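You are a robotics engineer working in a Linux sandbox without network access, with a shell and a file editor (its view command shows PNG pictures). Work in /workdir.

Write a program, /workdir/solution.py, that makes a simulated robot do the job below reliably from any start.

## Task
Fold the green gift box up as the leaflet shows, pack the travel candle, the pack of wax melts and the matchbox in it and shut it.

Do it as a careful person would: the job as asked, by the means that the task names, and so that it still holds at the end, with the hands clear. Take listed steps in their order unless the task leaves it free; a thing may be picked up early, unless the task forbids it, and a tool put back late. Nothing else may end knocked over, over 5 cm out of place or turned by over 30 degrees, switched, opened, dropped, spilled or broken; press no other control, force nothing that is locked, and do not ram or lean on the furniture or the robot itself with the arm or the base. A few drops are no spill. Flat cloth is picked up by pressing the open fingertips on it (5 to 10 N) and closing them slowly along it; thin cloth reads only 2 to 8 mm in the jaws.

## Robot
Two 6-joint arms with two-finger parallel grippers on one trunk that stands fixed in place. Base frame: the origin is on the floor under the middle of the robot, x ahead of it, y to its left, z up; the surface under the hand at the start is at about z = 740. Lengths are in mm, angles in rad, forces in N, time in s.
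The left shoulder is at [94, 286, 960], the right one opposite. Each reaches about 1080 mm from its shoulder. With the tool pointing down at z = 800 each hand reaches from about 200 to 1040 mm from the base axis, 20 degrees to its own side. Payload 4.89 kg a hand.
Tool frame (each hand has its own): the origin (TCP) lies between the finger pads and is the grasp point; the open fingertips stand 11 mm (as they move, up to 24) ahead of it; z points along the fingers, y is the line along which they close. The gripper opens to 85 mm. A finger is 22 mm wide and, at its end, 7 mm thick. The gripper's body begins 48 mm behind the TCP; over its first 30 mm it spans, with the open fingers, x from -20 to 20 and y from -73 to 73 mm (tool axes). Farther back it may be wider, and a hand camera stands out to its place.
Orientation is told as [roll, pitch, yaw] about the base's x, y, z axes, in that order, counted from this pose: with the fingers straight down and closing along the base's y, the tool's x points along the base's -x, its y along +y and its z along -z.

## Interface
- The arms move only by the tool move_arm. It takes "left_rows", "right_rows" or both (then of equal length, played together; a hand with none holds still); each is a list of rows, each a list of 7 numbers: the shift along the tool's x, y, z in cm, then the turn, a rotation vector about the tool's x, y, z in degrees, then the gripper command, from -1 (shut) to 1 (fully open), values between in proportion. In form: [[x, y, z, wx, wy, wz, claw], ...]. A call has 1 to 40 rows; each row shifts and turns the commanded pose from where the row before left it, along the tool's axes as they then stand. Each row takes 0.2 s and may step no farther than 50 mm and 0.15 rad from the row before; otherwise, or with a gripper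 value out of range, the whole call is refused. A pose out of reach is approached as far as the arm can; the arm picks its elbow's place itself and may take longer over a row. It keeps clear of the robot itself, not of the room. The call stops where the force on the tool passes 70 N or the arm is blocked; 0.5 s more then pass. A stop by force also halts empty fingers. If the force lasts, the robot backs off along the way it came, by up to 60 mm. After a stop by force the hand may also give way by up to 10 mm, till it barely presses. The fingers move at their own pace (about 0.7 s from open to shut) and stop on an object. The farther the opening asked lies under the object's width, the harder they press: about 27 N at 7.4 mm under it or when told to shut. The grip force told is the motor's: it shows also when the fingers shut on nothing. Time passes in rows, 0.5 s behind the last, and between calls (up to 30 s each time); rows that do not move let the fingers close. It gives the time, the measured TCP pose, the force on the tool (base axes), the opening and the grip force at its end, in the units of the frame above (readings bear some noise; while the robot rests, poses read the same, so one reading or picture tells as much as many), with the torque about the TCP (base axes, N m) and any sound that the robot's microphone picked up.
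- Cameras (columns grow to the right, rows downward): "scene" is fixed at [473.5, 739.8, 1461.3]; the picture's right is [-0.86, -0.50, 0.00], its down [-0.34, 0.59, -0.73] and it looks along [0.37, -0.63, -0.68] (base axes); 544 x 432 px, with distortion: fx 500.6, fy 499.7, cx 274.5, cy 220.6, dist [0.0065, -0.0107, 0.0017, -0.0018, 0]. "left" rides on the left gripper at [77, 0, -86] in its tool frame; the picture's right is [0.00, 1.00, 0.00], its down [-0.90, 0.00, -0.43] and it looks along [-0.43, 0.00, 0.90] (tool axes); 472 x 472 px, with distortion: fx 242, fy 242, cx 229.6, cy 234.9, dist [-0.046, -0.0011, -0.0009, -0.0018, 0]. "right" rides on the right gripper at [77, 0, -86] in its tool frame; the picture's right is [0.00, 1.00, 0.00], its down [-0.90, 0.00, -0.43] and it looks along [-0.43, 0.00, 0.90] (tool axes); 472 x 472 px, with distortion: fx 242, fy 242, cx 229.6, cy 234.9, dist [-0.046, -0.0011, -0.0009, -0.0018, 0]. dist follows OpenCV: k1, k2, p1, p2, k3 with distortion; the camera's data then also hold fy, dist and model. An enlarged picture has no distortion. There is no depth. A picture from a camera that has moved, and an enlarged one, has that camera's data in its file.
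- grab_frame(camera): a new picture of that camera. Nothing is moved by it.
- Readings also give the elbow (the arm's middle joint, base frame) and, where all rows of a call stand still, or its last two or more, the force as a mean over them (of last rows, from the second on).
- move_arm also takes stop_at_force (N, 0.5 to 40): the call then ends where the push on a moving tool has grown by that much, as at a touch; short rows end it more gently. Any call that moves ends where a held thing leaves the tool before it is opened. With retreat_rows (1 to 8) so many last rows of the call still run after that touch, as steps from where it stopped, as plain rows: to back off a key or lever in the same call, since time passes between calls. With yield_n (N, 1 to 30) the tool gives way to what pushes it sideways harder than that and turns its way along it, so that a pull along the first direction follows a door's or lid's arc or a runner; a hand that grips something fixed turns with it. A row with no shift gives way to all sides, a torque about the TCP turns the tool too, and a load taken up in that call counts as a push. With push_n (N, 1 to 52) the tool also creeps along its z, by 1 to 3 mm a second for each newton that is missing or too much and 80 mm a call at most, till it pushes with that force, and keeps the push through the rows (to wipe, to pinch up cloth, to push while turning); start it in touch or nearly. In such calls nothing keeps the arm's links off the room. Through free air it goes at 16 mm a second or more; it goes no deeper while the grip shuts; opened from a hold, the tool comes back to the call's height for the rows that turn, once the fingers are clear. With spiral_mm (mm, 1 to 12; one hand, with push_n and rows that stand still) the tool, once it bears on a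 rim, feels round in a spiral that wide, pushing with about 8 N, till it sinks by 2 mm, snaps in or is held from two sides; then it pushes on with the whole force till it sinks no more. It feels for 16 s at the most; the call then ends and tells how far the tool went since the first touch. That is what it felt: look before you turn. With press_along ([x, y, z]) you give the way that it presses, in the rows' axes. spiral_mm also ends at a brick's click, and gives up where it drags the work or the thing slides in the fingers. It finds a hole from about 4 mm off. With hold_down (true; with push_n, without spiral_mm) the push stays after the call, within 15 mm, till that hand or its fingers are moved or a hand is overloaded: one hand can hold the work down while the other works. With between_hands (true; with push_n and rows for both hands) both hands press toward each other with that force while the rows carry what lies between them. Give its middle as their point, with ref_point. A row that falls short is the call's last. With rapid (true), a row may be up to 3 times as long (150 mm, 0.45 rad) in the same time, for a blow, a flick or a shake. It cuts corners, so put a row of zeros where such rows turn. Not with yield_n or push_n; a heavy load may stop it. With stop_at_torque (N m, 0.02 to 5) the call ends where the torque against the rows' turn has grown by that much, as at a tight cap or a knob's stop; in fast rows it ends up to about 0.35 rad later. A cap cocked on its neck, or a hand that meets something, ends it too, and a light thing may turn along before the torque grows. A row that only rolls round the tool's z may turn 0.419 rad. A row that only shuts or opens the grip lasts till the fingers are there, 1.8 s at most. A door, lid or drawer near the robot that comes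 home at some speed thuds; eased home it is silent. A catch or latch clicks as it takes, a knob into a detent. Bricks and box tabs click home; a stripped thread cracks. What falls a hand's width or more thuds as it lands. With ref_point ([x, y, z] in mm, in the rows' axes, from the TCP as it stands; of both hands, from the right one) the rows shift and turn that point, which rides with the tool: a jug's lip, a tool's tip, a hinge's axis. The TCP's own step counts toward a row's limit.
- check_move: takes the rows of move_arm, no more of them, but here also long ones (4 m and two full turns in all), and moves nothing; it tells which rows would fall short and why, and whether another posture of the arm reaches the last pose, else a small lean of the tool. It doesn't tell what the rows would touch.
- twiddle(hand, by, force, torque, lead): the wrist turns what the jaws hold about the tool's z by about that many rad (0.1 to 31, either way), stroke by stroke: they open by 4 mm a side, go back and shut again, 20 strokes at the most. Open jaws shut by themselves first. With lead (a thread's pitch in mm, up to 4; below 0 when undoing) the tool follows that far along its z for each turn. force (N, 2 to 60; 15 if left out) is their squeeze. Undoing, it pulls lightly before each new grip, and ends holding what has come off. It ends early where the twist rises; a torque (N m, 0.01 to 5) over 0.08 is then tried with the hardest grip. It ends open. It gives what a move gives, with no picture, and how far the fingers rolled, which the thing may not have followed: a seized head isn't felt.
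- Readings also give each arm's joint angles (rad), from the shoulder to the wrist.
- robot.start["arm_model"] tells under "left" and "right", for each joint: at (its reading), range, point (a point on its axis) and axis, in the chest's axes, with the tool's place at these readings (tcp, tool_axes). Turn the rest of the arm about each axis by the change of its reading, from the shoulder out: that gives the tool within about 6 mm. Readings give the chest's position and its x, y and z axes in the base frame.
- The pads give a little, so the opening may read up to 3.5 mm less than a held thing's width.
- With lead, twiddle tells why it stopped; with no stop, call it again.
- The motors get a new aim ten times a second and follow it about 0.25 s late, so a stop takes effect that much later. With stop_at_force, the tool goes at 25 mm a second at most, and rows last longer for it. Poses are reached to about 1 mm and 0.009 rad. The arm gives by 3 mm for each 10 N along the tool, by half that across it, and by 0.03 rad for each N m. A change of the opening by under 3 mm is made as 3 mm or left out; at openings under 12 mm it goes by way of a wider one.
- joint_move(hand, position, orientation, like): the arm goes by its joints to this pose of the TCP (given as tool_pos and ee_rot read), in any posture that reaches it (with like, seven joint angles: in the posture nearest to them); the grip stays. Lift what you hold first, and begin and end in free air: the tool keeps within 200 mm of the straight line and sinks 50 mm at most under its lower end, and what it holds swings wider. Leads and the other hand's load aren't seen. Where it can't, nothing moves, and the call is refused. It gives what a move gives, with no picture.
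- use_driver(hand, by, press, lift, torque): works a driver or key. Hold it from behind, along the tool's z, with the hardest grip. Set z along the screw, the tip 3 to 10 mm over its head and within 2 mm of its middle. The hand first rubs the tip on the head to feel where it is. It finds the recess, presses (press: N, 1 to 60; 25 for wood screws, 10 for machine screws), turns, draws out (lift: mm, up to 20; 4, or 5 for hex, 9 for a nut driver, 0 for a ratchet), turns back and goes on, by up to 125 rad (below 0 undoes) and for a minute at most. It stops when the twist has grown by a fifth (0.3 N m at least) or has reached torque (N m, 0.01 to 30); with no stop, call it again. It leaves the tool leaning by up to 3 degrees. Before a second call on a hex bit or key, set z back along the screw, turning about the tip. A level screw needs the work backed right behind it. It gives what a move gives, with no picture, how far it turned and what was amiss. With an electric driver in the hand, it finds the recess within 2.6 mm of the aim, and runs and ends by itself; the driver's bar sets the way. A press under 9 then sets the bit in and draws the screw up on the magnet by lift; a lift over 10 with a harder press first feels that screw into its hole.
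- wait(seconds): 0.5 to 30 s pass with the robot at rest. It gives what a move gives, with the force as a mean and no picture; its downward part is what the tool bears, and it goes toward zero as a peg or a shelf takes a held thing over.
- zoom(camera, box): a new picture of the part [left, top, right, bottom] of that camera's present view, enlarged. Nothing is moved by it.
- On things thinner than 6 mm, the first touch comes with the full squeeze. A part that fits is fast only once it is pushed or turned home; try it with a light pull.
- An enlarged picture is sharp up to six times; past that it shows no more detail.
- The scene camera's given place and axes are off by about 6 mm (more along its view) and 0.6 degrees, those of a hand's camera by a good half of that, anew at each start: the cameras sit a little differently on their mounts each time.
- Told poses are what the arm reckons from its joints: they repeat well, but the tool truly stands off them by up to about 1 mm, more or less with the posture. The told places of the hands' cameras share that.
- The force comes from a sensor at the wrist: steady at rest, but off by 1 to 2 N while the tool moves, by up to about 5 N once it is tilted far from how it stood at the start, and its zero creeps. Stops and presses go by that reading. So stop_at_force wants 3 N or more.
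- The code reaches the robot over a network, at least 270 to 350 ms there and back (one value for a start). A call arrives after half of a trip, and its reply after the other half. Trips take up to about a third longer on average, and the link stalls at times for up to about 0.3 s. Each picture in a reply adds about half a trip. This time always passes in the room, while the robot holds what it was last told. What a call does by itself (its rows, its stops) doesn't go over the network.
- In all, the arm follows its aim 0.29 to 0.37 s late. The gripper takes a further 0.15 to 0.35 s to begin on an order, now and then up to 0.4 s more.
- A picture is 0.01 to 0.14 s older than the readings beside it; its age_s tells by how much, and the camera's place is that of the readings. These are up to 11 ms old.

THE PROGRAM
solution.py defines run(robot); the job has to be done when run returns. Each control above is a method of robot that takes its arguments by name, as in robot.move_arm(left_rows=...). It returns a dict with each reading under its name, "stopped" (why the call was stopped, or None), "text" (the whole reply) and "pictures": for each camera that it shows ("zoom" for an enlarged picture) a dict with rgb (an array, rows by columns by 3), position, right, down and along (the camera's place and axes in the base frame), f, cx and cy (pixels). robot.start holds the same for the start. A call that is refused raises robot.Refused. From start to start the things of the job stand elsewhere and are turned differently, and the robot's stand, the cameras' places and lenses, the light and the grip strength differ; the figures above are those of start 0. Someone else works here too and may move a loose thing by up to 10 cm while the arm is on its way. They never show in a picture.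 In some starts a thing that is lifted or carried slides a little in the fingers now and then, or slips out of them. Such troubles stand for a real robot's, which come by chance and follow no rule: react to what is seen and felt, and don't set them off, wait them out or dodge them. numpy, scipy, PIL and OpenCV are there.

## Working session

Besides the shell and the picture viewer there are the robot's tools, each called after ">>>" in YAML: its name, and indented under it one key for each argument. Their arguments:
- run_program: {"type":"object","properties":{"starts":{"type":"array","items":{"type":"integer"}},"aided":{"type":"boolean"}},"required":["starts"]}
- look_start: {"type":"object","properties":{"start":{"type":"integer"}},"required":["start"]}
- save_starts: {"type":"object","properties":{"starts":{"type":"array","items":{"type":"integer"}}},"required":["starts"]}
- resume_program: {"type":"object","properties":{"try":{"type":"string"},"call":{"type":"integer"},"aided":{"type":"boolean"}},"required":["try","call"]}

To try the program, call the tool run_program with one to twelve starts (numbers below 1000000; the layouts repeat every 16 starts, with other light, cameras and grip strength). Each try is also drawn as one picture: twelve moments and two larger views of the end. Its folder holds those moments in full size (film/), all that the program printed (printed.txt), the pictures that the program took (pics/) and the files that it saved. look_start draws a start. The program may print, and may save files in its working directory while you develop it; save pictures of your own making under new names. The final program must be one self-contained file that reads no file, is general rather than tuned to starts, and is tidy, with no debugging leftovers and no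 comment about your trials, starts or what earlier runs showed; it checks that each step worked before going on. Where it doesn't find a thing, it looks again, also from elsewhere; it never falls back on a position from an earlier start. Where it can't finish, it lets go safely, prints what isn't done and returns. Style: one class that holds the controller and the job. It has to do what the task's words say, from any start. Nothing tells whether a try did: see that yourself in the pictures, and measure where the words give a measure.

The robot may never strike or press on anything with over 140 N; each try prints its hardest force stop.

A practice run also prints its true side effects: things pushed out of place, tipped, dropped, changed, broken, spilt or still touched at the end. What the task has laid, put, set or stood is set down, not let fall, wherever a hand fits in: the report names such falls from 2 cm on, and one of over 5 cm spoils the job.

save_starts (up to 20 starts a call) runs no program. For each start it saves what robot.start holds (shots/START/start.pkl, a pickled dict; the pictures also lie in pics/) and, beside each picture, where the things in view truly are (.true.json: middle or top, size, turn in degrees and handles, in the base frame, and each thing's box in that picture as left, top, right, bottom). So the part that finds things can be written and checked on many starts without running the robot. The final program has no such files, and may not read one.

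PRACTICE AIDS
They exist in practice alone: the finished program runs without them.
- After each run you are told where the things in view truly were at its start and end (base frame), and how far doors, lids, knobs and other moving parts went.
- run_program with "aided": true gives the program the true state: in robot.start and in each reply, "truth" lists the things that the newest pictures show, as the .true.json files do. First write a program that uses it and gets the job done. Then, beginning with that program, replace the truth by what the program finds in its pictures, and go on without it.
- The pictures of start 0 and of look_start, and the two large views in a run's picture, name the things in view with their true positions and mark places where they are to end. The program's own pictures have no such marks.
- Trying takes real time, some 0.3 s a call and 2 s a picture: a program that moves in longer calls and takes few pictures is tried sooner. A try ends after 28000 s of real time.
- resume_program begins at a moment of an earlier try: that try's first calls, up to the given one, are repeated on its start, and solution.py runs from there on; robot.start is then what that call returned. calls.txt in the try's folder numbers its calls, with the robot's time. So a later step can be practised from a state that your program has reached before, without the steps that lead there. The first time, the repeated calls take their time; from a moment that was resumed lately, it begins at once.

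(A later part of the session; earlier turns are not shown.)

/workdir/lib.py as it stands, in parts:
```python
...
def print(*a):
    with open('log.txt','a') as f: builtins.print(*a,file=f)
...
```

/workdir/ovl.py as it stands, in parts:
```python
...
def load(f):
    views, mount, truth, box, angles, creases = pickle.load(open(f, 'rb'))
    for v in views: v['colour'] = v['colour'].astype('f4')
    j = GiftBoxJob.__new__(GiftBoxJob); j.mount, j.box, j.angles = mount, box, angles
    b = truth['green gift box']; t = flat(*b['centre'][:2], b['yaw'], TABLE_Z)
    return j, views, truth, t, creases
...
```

View /workdir/runs/072_start630/film.png

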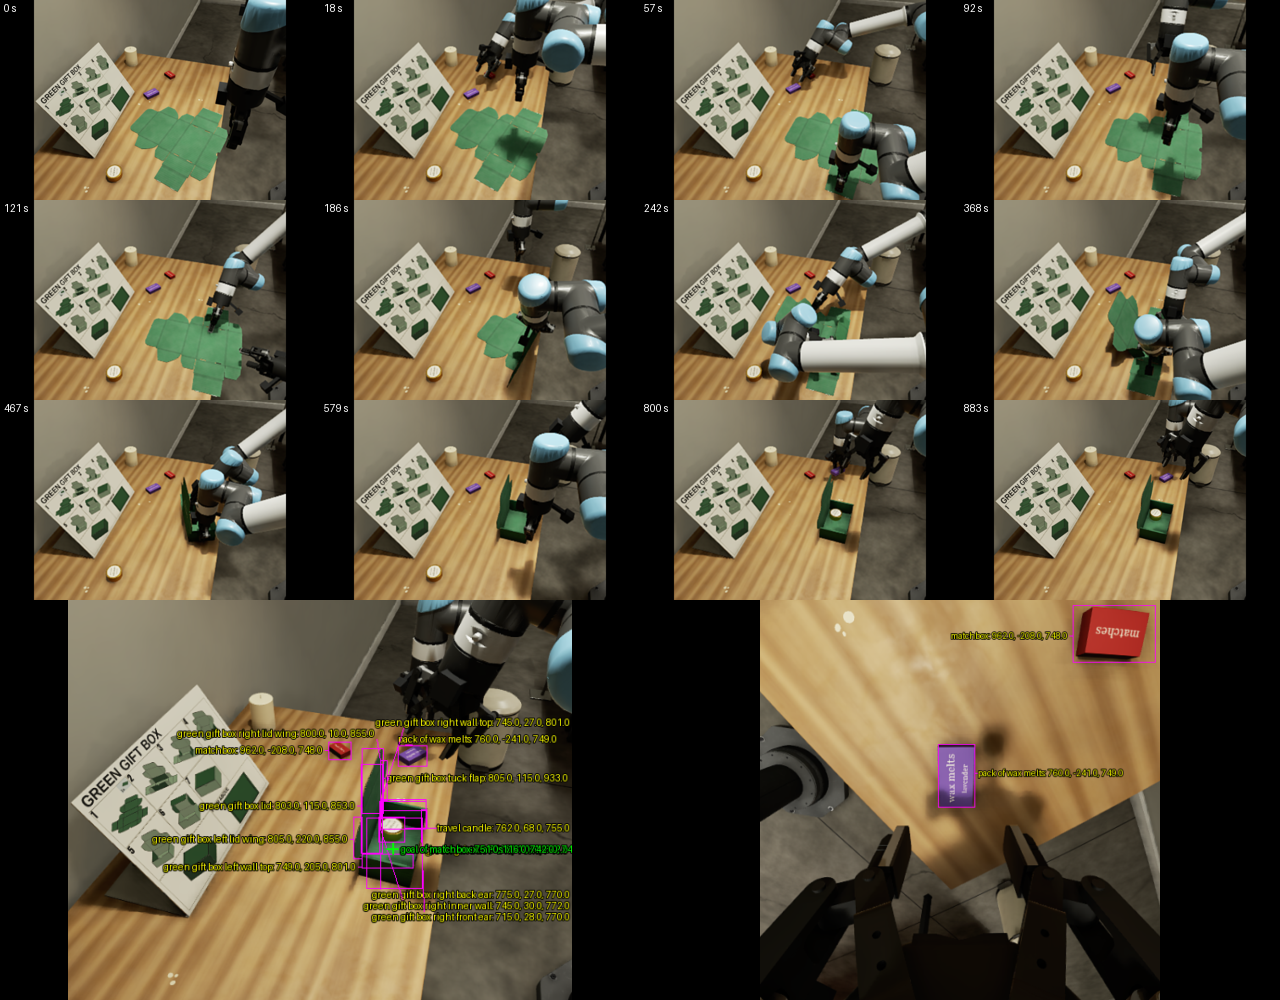

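```bash
cd /workdir && python3 - <<'EOF'
import json,glob
for n in (243,244,247,263,264,266,278,290,303,315,328,340,353,365,378):
    j=json.load(open(glob.glob(f'runs/072_start630/pics/{n:03d}_*.json')[0])); print(n,{k:(v if not isinstance(v,list) else [round(x,2) for x in v]) for k,v in j.items() if k in('camera','position','along','of','name')})
print(j.keys())
EOF
sed -n 548,617p solution.py; sed -n 1176,1290p solution.py; cat planstat.py; sed -n 1,60p fake.py
```

```text
243 {'position': [582.9, 115.1, 1132.2], 'along': [0.83, 0.05, -0.55]}
244 {'position': [693.8, 802.1, 1485.8], 'along': [0.23, -0.7, -0.67]}
247 {'position': [888.0, 396.9, 957.8], 'along': [0.5, 0.29, -0.81]}
263 {'position': [653.2, 113.6, 1164.4], 'along': [0.43, 0.39, -0.82]}
264 {'position': [693.8, 802.1, 1485.8], 'along': [0.23, -0.7, -0.67]}
266 {'position': [964.6, -134.7, 969.8], 'along': [0.14, 0.21, -0.97]}
278 {'position': [946.4, -74.6, 982.5], 'along': [-0.11, -0.15, -0.98]}
290 {'position': [879.8, -127.3, 970.1], 'along': [-0.24, -0.36, -0.9]}
303 {'position': [854.4, -176.7, 970.0], 'along': [-0.24, -0.36, -0.9]}
315 {'position': [905.1, -177.2, 970.0], 'along': [-0.24, -0.36, -0.9]}
328 {'position': [855.5, -177.1, 969.8], 'along': [-0.24, -0.36, -0.9]}
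340 {'position': [854.6, -126.8, 969.9], 'along': [-0.24, -0.35, -0.9]}
353 {'position': [855.5, -176.9, 969.8], 'along': [-0.24, -0.35, -0.9]}
365 {'position': [855.1, -226.9, 969.4], 'along': [-0.25, -0.36, -0.9]}
378 {'position': [805.8, -227.1, 969.7], 'along': [-0.25, -0.36, -0.9]}
dict_keys(['position', 'right', 'down', 'along', 'f', 'cx', 'cy', 'age_s'])
# What the two hands do at the same time, stage by stage, for choosing where the box is to lie.

def edge_stage(holder):
    grip, pin = front_grip(holder, 30), table_pin(OTHER[holder], "floor")
    return [{holder: [backed(grip, 45), grip, front_grip(holder, 50)], OTHER[holder]: [shifted(pin, 30 * UP), pin]}]


def tipping_stage(holder):
    pin = table_pin(OTHER[holder], "tuck")
    return [{holder: tipping_path(holder), OTHER[holder]: [shifted(pin, 30 * UP), pin]}]


def ear_stage(holder):
    scenes = [{holder: [front_grip(holder, 10, 80)]},
              {holder: [front_grip(holder), front_grip(holder, 142)], OTHER[holder]: leaning_path(OTHER[holder])},
              {hand: [front_grip(hand), backed(front_grip(hand), 55)] for hand in HANDS}]
    return scenes + [{OTHER[hand]: [front_grip(OTHER[hand])], hand: ear_path(hand, "back") + ear_path(hand, "front")}
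                     for hand in HANDS]


def first_wall_stage(hand, swing):
    other = OTHER[hand]
    return [{other: [motion @ front_grip(other) for motion in tilting_motions(hand, swing)]},
            {other: [front_grip(other)], hand: side_wall_path(hand)},
            {other: [backed(ear_grip(other, 62), 50), ear_grip(other, 62), ear_grip(other, 89)]},
            {other: [ear_grip(other, 89)], hand: rolling_path(hand) + [backed(wall_grip(hand), 55)]}]


def second_wall_stage(hand):
    other = OTHER[hand]
    return [{other: [motion @ wall_grip(other) for motion in tilting_motions(hand, 0)]},
            {other: [wall_grip(other)], hand: side_wall_path(hand) + rolling_path(hand)}]


def packing_stage(closer):
    holder = OTHER[closer]
    return [{closer: [backed(wall_grip(closer), 60), wall_grip(closer)], holder: wing_path(holder)},
            {holder: [wall_grip(holder)]}, *({closer: path} for path in packing_paths()),
            *({hand: [shifted(rim_press(hand), 30 * UP)]} for hand in HANDS)]


def closing_stage(closer):
    holder = OTHER[closer]
    return [{holder: [backed(wall_grip(holder), 60), wall_grip(holder)],
             closer: wing_path(closer) + tuck_path(closer) + [backed(tuck_fork(closer, *angles), 50) for angles in ((0, 0), (8, 52))]},
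            {holder: [shifted(rim_hold(holder), 40 * UP), rim_hold(holder)],
             closer: curling_path(closer) + lid_path(closer)}, {closer: [wall_grip(closer)]}]


class GiftBoxJob:
    """A step that fails for good raises RuntimeError."""

    def __init__(self, robot):
        self.robot = robot
        self.now = robot.start
        self.aim = {hand: self.pose(hand) for hand in HANDS}
        self.jaw = {hand: min(85.0, self.now[hand + "_opening"]) for hand in HANDS}
        self.busy, self.yielding = set(), set()
        self.load = dict.fromkeys(HANDS)
        self.clicks = 0
        self.mount = {camera: np.eye(4) for camera in ("scene", *HANDS)}
        self.calibrated = False
        self.first_pictures = robot.start["pictures"]
        self.on_hand = {hand: within(self.pose(hand), camera_pose(self.first_pictures[hand])) for hand in HANDS}
        # Until the table is seen, all that lies ahead at its height counts as solid.
        self.table, self.ends, self.clutter = flat(300, 0, -90, TABLE_Z), vec(-700, 700), None
        self.box, self.angles = None, {}
        self.things, self.packed, self.snags = {}, [], 0
        self.places, self.holder, self.closer, self.swing = {}, None, None, None

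    # ------------------------------------------------------------------ planning

    def ease(self, box, scenes):
        """The least margin, in reach or in room, that the scenes leave the arms with the box at this pose."""
        margin, postures = 28.0, []
        for scene in scenes:
            postures.append({hand: solve_arm(hand, box @ poses) for hand, poses in scene.items()})
            for joints in postures[-1].values():
                if np.isnan(joints).any() or np.ptp(joints[:, 5]) > 4:
                    return -np.inf
                spare_reach = (UPPER_ARM + FOREARM) * (1 - np.cos(joints[:, 2].min() / 2))
                spare_turn = np.minimum(joints - JOINT_LOW, JOINT_HIGH - joints).min()
                margin = min(margin, 3 * (spare_reach - 9), 600 * (spare_turn - 0.015))
        for scene in postures:
            arms = [place_arm(hand, joints, 0)[1][:, :FIRST_GRIPPER_BALL] for hand, joints in scene.items()]
            margin = min(margin, *(self.room(arm).min() for arm in arms))
            if len(arms) == 2:
                margin = min(margin, *(room_between(a[:, :FIRST_HAND_BALL], b).min() for a, b in (arms, arms[::-1])))
        return margin

    def best_place(self, variants, last, ys, headings, support):
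        """The cost, the box pose (x, y, heading on the table) and the variant of a stage that suit the arms best.
        `variants` gives cost and scenes for each key; the card's points `support` must lie on the table."""
        variants = {key: (cost, [{hand: poses_of(path) for hand, path in scene.items()} for scene in scenes])
                    for key, (cost, scenes) in variants.items()}
        choices = []
        for place in itertools.product(np.arange(self.ends[0] + 240, self.ends[1] - 240, 15), ys, headings):
            x, y, heading = place
            if carry(flat(*place), [(*point, 0) for point in support])[:, 1].min() > 5:
                cost = abs(x - last[0]) / 80 + abs(y - ys[0]) / 30 + abs(heading) / 25 + (place != last)
                choices += [(cost + variants[key][0], place, key) for key in variants]
        best = np.inf, last, None
        for cost, place, key in sorted(choices):
            if cost >= best[0]:
                break
            margin = self.ease(self.table @ flat(*place), variants[key][1])
            if margin > -8:
                cost += (28 - margin) / 3 + TIGHT * (margin < 3)
                best = min(best, (cost, place, key), key=lambda choice: choice[0])
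        return best

    def working_place(self, variants, last, corner=(65, -10)):
        return self.best_place(variants, last, (105, 90, 120, 78, 68), range(-80, 81, 5), both_halves([corner]))

    def finishing_places(self, last):
        """Where the box is packed and where it is shut: one place for both if there is one."""
        corner = HALF_X, -40
        both = self.working_place({closer: (0, packing_stage(closer) + closing_stage(closer)) for closer in HANDS}, last, corner)
        if both[0] < TIGHT:
            return both, (0, *both[1:])
        packing = [self.working_place({closer: (0, packing_stage(closer))}, last, corner) for closer in HANDS]
        closing = [self.working_place({closer: (0, closing_stage(closer))}, first[1], corner) for closer, first in zip(HANDS, packing)]
        return min((both, (0, *both[1:])), *zip(packing, closing), key=lambda pair: pair[0][0] + pair[1][0])

    def plan(self):
        """Chooses where the blank is gripped at the table's edge, where it is tipped, where each stage of the folding
        is done, and which hand holds it first and which shuts it."""
        options = []
        for holder in HANDS:
            ears = self.working_place({0: (0, ear_stage(holder))}, (within(self.table, self.box)[0, 3],))
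            first = self.working_place({swing: (swing / 20, first_wall_stage(holder, swing)) for swing in (0, 30, 65)}, ears[1])
            second = self.working_place({0: (0, second_wall_stage(OTHER[holder]))}, first[1])
            tip = self.best_place({0: (0, tipping_stage(holder))}, ears[1], (0, -20, 30, -38), np.arange(-75, 76, 7.5),
                                  both_halves([(30, HALF_Y), (62, 255)]))
            edge = self.best_place({0: (0, edge_stage(holder))}, ears[1], (HALF_Y - OVERHANG,), (0,), [(0, 0)])
            stages = edge, tip, ears, first, second, *self.finishing_places(second[1])
            options.append((sum(stage[0] for stage in stages), holder, stages))
        cost, self.holder, stages = min(options)
        if np.isinf(cost):
            raise RuntimeError("the table has no place where both hands can fold the box")
        self.places = {name: self.table @ flat(*stage[1]) for name, stage in zip(STAGES, stages)}
        self.swing, self.closer = stages[3][2], stages[-1][2]

    def survey(self):
        """Finds the table, the blank, the things and whatever else stands about, and plans the work."""
        views = [self.view(camera, picture) for camera, picture in self.first_pictures.items()]
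        self.find_table(views)
        for count, view in enumerate(self.roam()):
            views.append(view)
            if count == 0:
                continue
            views.append(self.view("scene"))
            if self.find_table(views):
                self.box = self.find_blank(views)
                if self.spot_things(THINGS, views) and self.box is not None:
                    break
        else:
            raise RuntimeError("the table, the blank or one of the things is not to be seen")
        self.find_clutter(views)
        x = within(self.table, self.box)[0, 3]
        for shift in (0, 200, -200):
            target = carry(self.table, (x + shift, 30, 0))
            view = self.look(self.nearest_hand(target), target, 400, UP, 370, -self.table[:3, 1])
            if view and self.find_edge(view):
                self.box = self.fit_box([view, views[-1]], self.box, {}, (), ())[0]
                return self.plan()
        raise RuntimeError("the table's edge is not to be seen")

    def nearest_hand(self, point):
        return min(set(HANDS) - self.busy, key=lambda hand: np.linalg.norm(ARM_BASE * (1, -SIDE[hand], 1) - point))

    def drag_stops(self):
        """Where the blank is dragged to, one place after the other. It makes a large turn well away from the edge."""
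        middle = flat(0, BALANCE_Y)
        lying = within(self.table, self.box @ middle)
        if abs(heading_of(lying)) < 25:
            return [self.places["edge"]]
        xs = np.linspace(lying[0, 3], within(self.table, self.places["edge"])[0, 3], 3)
        spots = [(x, y) for y in (175, 150, 125) for x in xs]
        spot = max(spots, key=lambda spot: min(265, self.clutter.query(spot)[0]))
        turning = [self.table @ flat(*spot, heading) @ np.linalg.inv(middle) for heading in (heading_of(lying), 0)]
        return turning + [self.places["edge"]]

    def needed_ground(self):
        """Points of the table that the card or an arm will pass low over while the box is folded."""
"""plan margins per layout:  python3 planstat.py starts..."""
import sys
from fake import *
from multiprocessing import Pool
def slack(box, scenes):
    e = min(np.nanmin(solve_arm(h, box @ poses_of(p))[:, 2]) for sc in scenes for h, p in sc.items())
    return 817*(1-np.cos(e/2))
def fails(box, scenes):
    bad = 0
    for dx, dy, da in [(4,0,0),(-4,0,0),(0,4,0),(0,-4,0),(0,0,1.2),(0,0,-1.2)]:
        bad += any(not reachable(h, box @ flat(dx, dy, da) @ poses_of(p)) for sc in scenes for h, p in sc.items())
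    return bad
def one(a):
    n, dx = a
    f = Fake(n); j = Dry(f); plan = j.plan
    def shifted_plan(): j.ends = j.ends + dx; plan()
    j.plan = shifted_plan
    j.survey(); H = j.holder
    S = dict(zip(STAGES, (edge_stage(H), tipping_stage(H), ear_stage(H), first_wall_stage(H, j.swing), second_wall_stage(OTHER[H]), packing_stage(j.closer), closing_stage(j.closer))))
    out = f'{n:3d}{dx:+3d} {H[0]}{j.closer[0]}{j.swing:2d} '
    for k in STAGES:
        w = within(j.table, j.places[k]); sc = [{h: poses_of(p) for h, p in s.items()} for s in S[k]]
        out += f'| {w[0,3]:4.0f},{w[1,3]:3.0f},{heading_of(w):3.0f} r{min(99,slack(j.places[k], S[k])):2.0f} m{j.ease(j.places[k], sc):2.0f}' + ('!%d' % fails(j.places[k], S[k]) if fails(j.places[k], S[k]) else '  ')
    return out
if __name__ == '__main__':
    with Pool(4) as p:
        for line in p.imap(one, [(int(a), dx) for a in sys.argv[1:] for dx in (-10, 0, 10)]): print(line, flush=True)
"""kinematic dry run without vision:  python3 fake.py starts..."""
import sys, os, pickle, json, time, traceback
from job import *
np.set_printoptions(precision=1, suppress=True, linewidth=200)
def where(skip=('call', 'send', 'go', '<module>', 'move_arm', 'follow','where')):
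    fr = sys._getframe(1); names = []
    while fr: names.append(f'{fr.f_code.co_name}:{fr.f_lineno}'); fr = fr.f_back
    return [n for n in names if n.split(':')[0] not in skip][:4]
class Fake:
    class Refused(Exception): pass
    def __init__(s, n):
        s.start = pickle.load(open(f'/workdir/shots/{n}/start.pkl', 'rb')); s.T = {}
        for c in ('scene', 'left', 'right'):
            for t in json.load(open(f'/workdir/shots/{n}/pics/000_{c}.true.json'))['things']: s.T[t['name']] = t
        k = GiftBoxJob(s); s.cmd = {h: k.pose(h) for h in HANDS}; s.q = {h: k.joints(h) for h in HANDS}; s.op = dict(k.jaw); s.n = s.t = s.pics = 0
    def reply(s, text=''):
        s.n += 1; s.t += .9
        r = dict(s.start, stopped=None, text=text)
        for h in HANDS:
            r[h+'_tool_pos'] = s.cmd[h][:3, 3].tolist(); r[h+'_ee_rot'] = Rotation.from_matrix(s.cmd[h][:3, :3]@TOOL_DOWN).as_euler('xyz').tolist()
            r[h+'_joint angles'] = np.insert(s.q[h], 2, 0).tolist(); r[h+'_opening'] = s.op[h]; r[h+'_grasp_force'] = 20
        return r
    def move_arm(s, **kw):
        rows = {h: kw[h+'_rows'] for h in HANDS if h+'_rows' in kw}; bad = {}; j = s.job
        for i in range(len(next(iter(rows.values())))):
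            s.t += .2
            for h, R in rows.items():
                r = np.array(R[i]); assert np.linalg.norm(r[:3]) <= 5.0 and np.linalg.norm(r[3:6]) <= 8.59, r
                s.cmd[h] = s.cmd[h]@rigid(r[:3]*10, Rotation.from_rotvec(np.radians(r[3:6])).as_matrix()); s.op[h] = (r[6]+1)*42.5
                q = solve_arm(h, s.cmd[h])[0]
                if np.isnan(q).any(): bad.setdefault(h+' unreachable', (i, s.cmd[h][:3, 3].round(), s.q[h].round(2))); continue
                if np.abs(q-s.q[h]).max() > .6: bad.setdefault(h+' jump', (i, s.q[h].round(1), q.round(1)))
                s.q[h] = q
            B = {h: place_arm(h, s.q[h], s.op[h])[1] for h in HANDS}
            for h in rows:
                c = j.room(B[h][:, :30])[0]
                if c < min(-2, bad.get(h+' room', (9,))[0]): bad[h+' room'] = (round(c), i)
                for name, p in j.things.items():
                    if name not in j.packed and name != j.load[h] and name != getattr(j, 'taking', None):
                        c = room_between(B[h], np.r_[p[:3, 3], 28])[0]
                        if c < min(0, bad.get(h+name, (9,))[0]): bad[h+name] = (round(c), i)
            d = min(room_between(B['left'][:, :34], B['right'][:, :30])[0], room_between(B['left'][:, :30], B['right'][:, :34])[0])
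            if d < min(0, bad.get('arms', (99,))[0]): bad['arms'] = (round(d), i)
        if bad: print('  ', s.n+1, where(), bad)
        r = s.reply('heard: click, click' if 'push_n' in kw else '')
        if 'push_n' in kw:
            for h in rows: s.cmd[h][2, 3] -= 5
        return r
    def wait(s, seconds): s.t += seconds; return s.reply()
    def grab_frame(s, camera): s.pics += 1; return dict(s.reply(), pictures=s.start['pictures'])
    def zoom(s, camera, box): s.pics += 1; return dict(s.reply(), pictures={'zoom': s.start['pictures'][camera]})
class Dry(GiftBoxJob):
    def __init__(s, r):
        super().__init__(r); r.job = s; s.v0 = [GiftBoxJob.view(s, c, p) for c, p in r.start['pictures'].items()]; s.done = set()
    def view(s, c, p=None): return s.v0[0]
    def once(s, k): return k not in s.done and not s.done.add(k)
    def find_table(s, v): return GiftBoxJob.find_table(s, s.v0) if s.once('t') else True
    def find_blank(s, v): t = s.robot.T['green gift box']; return flat(*t['centre'][:2], t['yaw'], TABLE_Z)
    def find_edge(s, v): return True
    def find_clutter(s, v):
```

```bash
cd /workdir; ls; cmp solution.py good_072.py && echo same; cat parts/f_things.py
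```

```text
__pycache__
build
dev.py
dev_solution.py
drop_solution.py
drops.txt
ed.py
edgecheck.py
endsheet.py
fake.py
geo.py
good_040.py
good_045.py
good_048.py
good_049.py
good_052.py
good_067.py
good_072.py
job.py
lg
lib.py
lid_solution.py
offl.py
old
ovl.py
packstat.py
parts
peek_solution.py
pick.py
pics
planstat.py
ps.py
rfake.py
runs
scan.py
sheet
shots
sm
solution.py
stages.py
start0
takes.py
same

    def survey(self):
        """Finds the table, the blank, the things and whatever else stands about, and plans the work."""
        views = [self.view(camera, picture) for camera, picture in self.first_pictures.items()]
        self.find_table(views)
        for count, view in enumerate(self.roam()):
            views.append(view)
            if count == 0:
                continue
            views.append(self.view("scene"))
            if self.find_table(views):
                self.box = self.find_blank(views)
                if self.spot_things(THINGS, views) and self.box is not None:
                    break
        else:
            raise RuntimeError("the table, the blank or one of the things is not to be seen")
        self.find_clutter(views)
        x = within(self.table, self.box)[0, 3]
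        for shift in (0, 200, -200):
            target = carry(self.table, (x + shift, 30, 0))
            view = self.look(self.nearest_hand(target), target, 400, UP, 370, -self.table[:3, 1])
            if view and self.find_edge(view):
                self.box = self.fit_box([view, views[-1]], self.box, {}, (), ())[0]
                return self.plan()
        raise RuntimeError("the table's edge is not to be seen")

    def nearest_hand(self, point):
        return min(set(HANDS) - self.busy, key=lambda hand: np.linalg.norm(ARM_BASE * (1, -SIDE[hand], 1) - point))

    def drag_stops(self):
        """Where the blank is dragged to, one place after the other. It makes a large turn well away from the edge."""
        middle = flat(0, BALANCE_Y)
        lying = within(self.table, self.box @ middle)
        if abs(heading_of(lying)) < 25:
            return [self.places["edge"]]
        xs = np.linspace(lying[0, 3], within(self.table, self.places["edge"])[0, 3], 3)
        spots = [(x, y) for y in (175, 150, 125) for x in xs]
        spot = max(spots, key=lambda spot: min(265, self.clutter.query(spot)[0]))
        turning = [self.table @ flat(*spot, heading) @ np.linalg.inv(middle) for heading in (heading_of(lying), 0)]
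        return turning + [self.places["edge"]]

    def needed_ground(self):
        """Points of the table that the card or an arm will pass low over while the box is folded."""
        middle, card = flat(0, BALANCE_Y), card_points({})[::2] - (0, BALANCE_Y, 0)
        stops = [self.box, *self.drag_stops(), *(self.places[stage] for stage in STAGES[1:-2])]
        points = [carry(blend(a @ middle, b @ middle, share), card)
                  for a, b in zip(stops, stops[1:]) for share in np.linspace(0, 1, 12)]
        points += [carry(blend(stops[-1], self.places["packing"], share), FACES["floor"] * 1.3) for share in (0.3, 0.7, 1)]
        points += [carry(self.places["first wall"] @ motion, FACES[self.holder + " inner"])
                   for motion in (flat(0, 0, -SIDE[self.holder] * self.swing * share) for share in (0.3, 0.7, 1))]
        for stage, scenes in zip(STAGES, (edge_stage(self.holder), tipping_stage(self.holder), ear_stage(self.holder),
                                          first_wall_stage(self.holder, self.swing), second_wall_stage(OTHER[self.holder]))):
            for hand, path in (item for scene in scenes for item in scene.items()):
                balls = swept(hand, self.places[stage] @ poses_of(path))
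                points.append(balls[balls[:, 2] - balls[:, 3] < TABLE_Z + 35, :3])
        return cKDTree(np.vstack(points)[:, :2])

    # ------------------------------------------------------------------ handling the things

    def clear_ground(self):
        """Moves the things that lie in the way of the folding, or that the open box would put out of reach."""
        self.spot_things(THINGS, [self.view("scene")])
        ground = self.needed_ground()
        for name in THINGS:
            if ground.query(self.things[name][:2, 3])[0] < 55 or not self.in_reach(name, self.things[name], HANDS, moving_grips(name)):
                self.put_aside(name, ground, 1.5)

    def packers(self, box):
        return [hand for hand in HANDS if hand == self.closer or self.ease(box, [{hand: path} for path in packing_paths()]) > 3]

    def in_reach(self, name, pose, hands, grips):
        """Whether the thing can be taken at and about this pose while the box stands open at its place for packing."""
        card = carry(self.places["packing"], card_points(OPEN_BOX))
        return all(self.fitting_grips(name, shifted(pose, 12 * way), hands, grips, card) for way in (0 * X, X, Y, -Y, -X))

    def fitting_grips(self, name, pose, hands, grips, card=None):
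        """Cost, hand, grip and opening of the ways to take the thing at this pose, the cheapest first."""
        near, found = self.loose_points(name, card), []
        for hand, (grip, width) in itertools.product(hands, grips):
            at = pose @ grip
            joints = solve_arm(hand, [at, shifted(at, 35 * UP), backed(at, 115)])
            if not np.isnan(joints).any() and joints[:, 2].min() > 0.3 and np.ptp(joints[:, 5]) < 2:
                balls = place_arm(hand, joints, min(85, width + 20))[1]
                if self.room(balls, near).min() > 0:
                    cost = 12 * abs(at[2, 2] + 1) + (width > 60) + abs(joints[0] - self.joints(hand)) @ LEVERS / 1500
                    found.append((cost, hand, grip, width))
        return sorted(found, key=lambda way: way[0])

    def seek_thing(self, name, hand):
        """Looks for a thing: by the hand's camera as it stands, then from higher up, then from all round."""
        before = self.things[name]
        return (self.spot_things([name], [self.close_up(hand, before[:3, 3], 130)], before)
                or self.spot_things([name], [self.look(hand, before[:3, 3], 230, UP, 380)], before)
                or any(self.spot_things([name], [view, self.view("scene")]) for view in self.roam()))

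    def find_thing(self, name, hand):
        if not self.seek_thing(name, hand):
            raise RuntimeError(f"the {name} is not to be seen")

    def take(self, name, hand, grip, width):
        """Picks a thing up, unless it turns out to lie elsewhere. Returns whether it is held."""
        before = self.things[name]
        self.travel(hand, backed(before @ grip, 115), min(85, width + 20))
        above = self.aim[hand]
        self.find_thing(name, hand)
        at = self.things[name] @ grip
        if gap(at, before @ grip) > 25 or np.linalg.norm(turn_between(at, above)) > 0.3 or not reachable(hand, [at, backed(at, 45)]):
            return False
        if gap(above, self.aim[hand]) > 1:
            self.travel(hand, above)
        self.go(hand, backed(at, 45), backed(at, 28))
        if self.go(hand, at, step=5, stop_at_force=7):
            self.set_jaw(hand, width - 3.5)
            if self.carries(hand) and self.now[hand + "_opening"] < width + 3:
                self.load[hand] = name
                self.busy.add(hand)
                if self.go(hand, shifted(at, 35 * UP), step=12):
                    return True
        self.let_go(hand, min(85, width + 20))
        return False

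    def carries(self, hand):
        return self.now[hand + "_grasp_force"] > 3 or self.now[hand + "_opening"] > self.jaw[hand] + 2

    def let_go(self, hand, opening):
        self.load[hand] = None
        self.withdraw(hand, 25, 30, opening)

    def set_down(self, hand, pose):
        """Lowers the load till it stands, at this pose of the hand or above it. Returns whether it was still held."""
        if self.go(hand, shifted(pose, 9 * UP), step=3.5, stop_at_force=5):
            touched = not self.go(hand, shifted(pose, -2 * UP), step=1.5, stop_at_force=3)
            if touched and self.aim[hand][2, 3] < pose[2, 3]:
                self.go(hand, pose)
        return self.carries(hand)

    def put_aside(self, name, ground, detour):
        """Moves a thing to a near free spot off `ground`. A spot from which it cannot be packed costs `detour` more."""
        packers, height = self.packers(self.places["packing"]), THINGS[name]["size"][2]
        spots = grid(np.arange(self.ends[0] + 80, self.ends[1] - 80, 25), np.arange(70, 500, 25), height / 2).reshape(-1, 3)
        spots = carry(self.table, spots[self.clutter.query(spots[:, :2])[0] > 110])
        spots = spots[ground.query(spots[:, :2])[0] > 80]

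        def choose():
            free, now = spots, self.things[name]
            for other, pose in self.things.items():
                free = free[np.linalg.norm(free - pose[:3, 3], axis=1) > (50 if other == name else 115)]
            ways = self.fitting_grips(name, now, set(HANDS) - self.busy, moving_grips(name))[:10]
            moves = [(way[0] + np.linalg.norm(spot - now[:3, 3]) / 150 + abs(change) / 200, spot, change, *way[1:])
                     for way in ways for spot in free for change in (0, 35, -35, 75, -75)]
            best = np.inf,
            for cost, spot, change, hand, *grip in sorted(moves, key=lambda move: move[0]):
                if cost >= best[0]:
                    break
                goal = rigid(spot, now[:3, :3] @ turn(UP, change))
                if reachable(hand, goal @ grip[0]) and self.fitting_grips(name, goal, [hand], [grip]):
                    if not self.in_reach(name, goal, packers, packing_grips(name)):
                        cost += detour if self.in_reach(name, goal, [hand], [grip]) else detour + 4
                    best = min(best, (cost, goal, hand, *grip), key=lambda move: move[0])
            if len(best) == 1:
                raise RuntimeError(f"the {name} cannot be moved to a free spot")
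            return best[1:]

        for _ in range(7):
            goal, hand, grip, width = choose()
            if self.take(name, hand, grip, width):
                arrived = self.travel(hand, shifted(goal @ grip, 35 * UP)) and self.set_down(hand, goal @ grip)
                self.note_place(name, hand, grip)
                self.let_go(hand, min(85, width + 20))
                if arrived:
                    return
                self.find_thing(name, hand)
        raise RuntimeError(f"the {name} cannot be picked up")

    def pack_things(self):
        for name in THINGS:
            self.snags = 0
            for _ in range(10):
                if self.pack(name):
                    self.packed.append(name)
                    break
            else:
                raise RuntimeError(f"the {name} does not get into the box")

    def pack(self, name):
        """Tries to put a thing into the box. Returns whether it lies there."""
        thing = THINGS[name]
        ways = self.fitting_grips(name, self.things[name], self.packers(self.box), packing_grips(name))
        if not ways:
            self.put_aside(name, cKDTree(carry(self.box, card_points(self.angles) * 1.6)[:, :2]), 20)
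            return False
        _, hand, grip, width = ways[0]
        if not self.take(name, hand, grip, width):
            return False
        place = self.free_place(name)
        path = moved(self.box, packing_path(name, place))
        push = moved(self.box, pushing_path(name)) if thing["push"] and place == (*thing["place"], 0) else []
        held = self.travel(hand, path[0], then=path + push) and self.go(hand, path[1], step=15) and self.set_down(hand, path[-1])
        if held and (self.aim[hand] - path[-1])[2, 3] > 14 + 8 * (self.snags > 2):
            # It has met a wall or another thing. It goes back to where it lay, to be gripped anew.
            self.snags += 1
            lay = self.things[name] @ grip
            if self.go(hand, path[1], path[0], step=15) and self.travel(hand, shifted(lay, 35 * UP)):
                self.set_down(hand, lay)
        self.note_place(name, hand, grip)
        self.load[hand] = None
        self.set_jaw(hand, width + (7 if push else 4))
        if push and gap(self.aim[hand], path[-1]) < 15 and self.go(hand, push[0], step=3, stop_at_force=4):
            self.go(hand, *push[1:], step=6, twist=0.08)
            self.go(hand, shifted(self.aim[hand], -5 * np.sign(thing["push"][0]) * self.box[:3, 0]))
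        self.withdraw(hand, 85)
        return self.check_packed(name, hand)

    def check_packed(self, name, hand):
        """Returns whether the thing is in the box, and sees to it that it leaves room for the rest."""
        for nudges_left in (2, 1, 0):
            views = self.locate_box((hand, (0, -0.3, 1)), creases=("lid",))
            self.spot_things(self.packed, views, self.box)
            if not self.spot_things([name], views, self.box) and not self.seek_thing(name, hand):
                if self.spot_tumbled(name, views[0]):
                    return True
                raise RuntimeError(f"the {name} is not to be seen")
            if (abs(within(self.box, self.things[name])[:2, 3]) > (HALF_X - 12, HALF_Y - 6)).any():
                return False
            if not (nudges_left and self.nudge(name, hand)):
                return True

    def nudge(self, name, hand):
        """Moves a thing that lies in the way of the next one or of the lid's flaps. The smooth tin slides under a
        light press; the others are pushed from the side if the fingers fit in there. Returns whether it was tried."""
        thing, lying = THINGS[name], within(self.box, self.things[name])
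        at, outline = lying[:2, 3], carry(lying, top_points(name))[:, :2]
        extent = abs(outline - at).max(0)
        goal = np.clip(np.add(thing["place"], thing["push"]) if thing["push"] else at, extent - (73, 43), (73, 50) - extent)
        shift, side, y = goal - at, np.sign(goal - at)[0], np.clip(at[1], -20, 14)
        if abs(shift[0]) < 8 and (name != CANDLE or abs(shift[1]) < 25):
            return False
        if name == CANDLE:
            path = nudging_path((at[0], y), CARD + thing["size"][2] + 7, shift)
        else:
            beside = vec(side * (np.min(side * outline[abs(outline[:, 1] - y) < 12, 0], initial=HALF_X) - 18), y)
            if abs(beside[0]) > 55 or (abs(self.packed_points() - beside) < (15, 13)).all(1).any():
                return False
            path = nudging_path(beside, 8, (shift[0] + 5 * side, 0))
        path = moved(self.box, path)
        self.travel(hand, path[0], 0, then=path)
        self.go(hand, path[1], step=15)
        clear = self.go(hand, path[2], step=4, stop_at_force=4)
        if clear and name == CANDLE:
            self.press(hand, 4)
            self.press(hand, 4, shifted(path[3], (self.aim[hand] - path[3])[2, 3] * UP), step=5)
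        elif clear:
            self.go(hand, path[3], step=4, stop_at_force=6)
            self.go(hand, shifted(self.aim[hand], -6 * side * self.box[:3, 0]))
        self.withdraw(hand, 85)
        return clear

    def packed_points(self):
        points = [carry(within(self.box, self.things[name]), top_points(name))[:, :2] for name in self.packed]
        return np.vstack(points + [(0, 4 * HALF_Y)])

    def free_place(self, name):
        """Where the thing and the fingers beside it have room among the packed things; else on the last of them."""
        (length, width, _), planned, taken = THINGS[name]["size"], THINGS[name]["place"], self.packed_points()

        def room(place, offset=(0, 0), reach=(width / 2, length / 2)):
            return (abs(taken - place - offset) - reach).max(1).min()

        def finger_room(place, thickness):
            return room(place, (0, -THINGS[name]["offset"]), (width / 2 + thickness, 12))

        def merit(place):
            return min(3.5, room(place)) + min(2, finger_room(place, 9)) / 1.5 - np.hypot(*np.subtract(place, planned)) / 30

        best = max(itertools.product(range(-28, 29), range(length // 2 - 44, 49 - length // 2, 2)), key=merit)
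        if not self.packed or room(best) > 1 and self.snags < 2:
            # A finger thickens above its tip. In a narrow gap it stays a little higher, or it would wedge a neighbour aside.
            return *best, 7 * (finger_room(best, 15) < 0)
        beneath = self.packed[-1]
        return *np.clip(within(self.box, self.things[beneath])[:2, 3], (-46, -6), (46, 12)), THINGS[beneath]["size"][2]

    def note_place(self, name, hand, grip):
        """A thing that is let go or lost lies about under the hand."""
        pose = self.pose(hand) @ np.linalg.inv(grip)
        self.things[name] = flat(*pose[:2, 3], heading_of(pose), self.things[name][2, 3])
```

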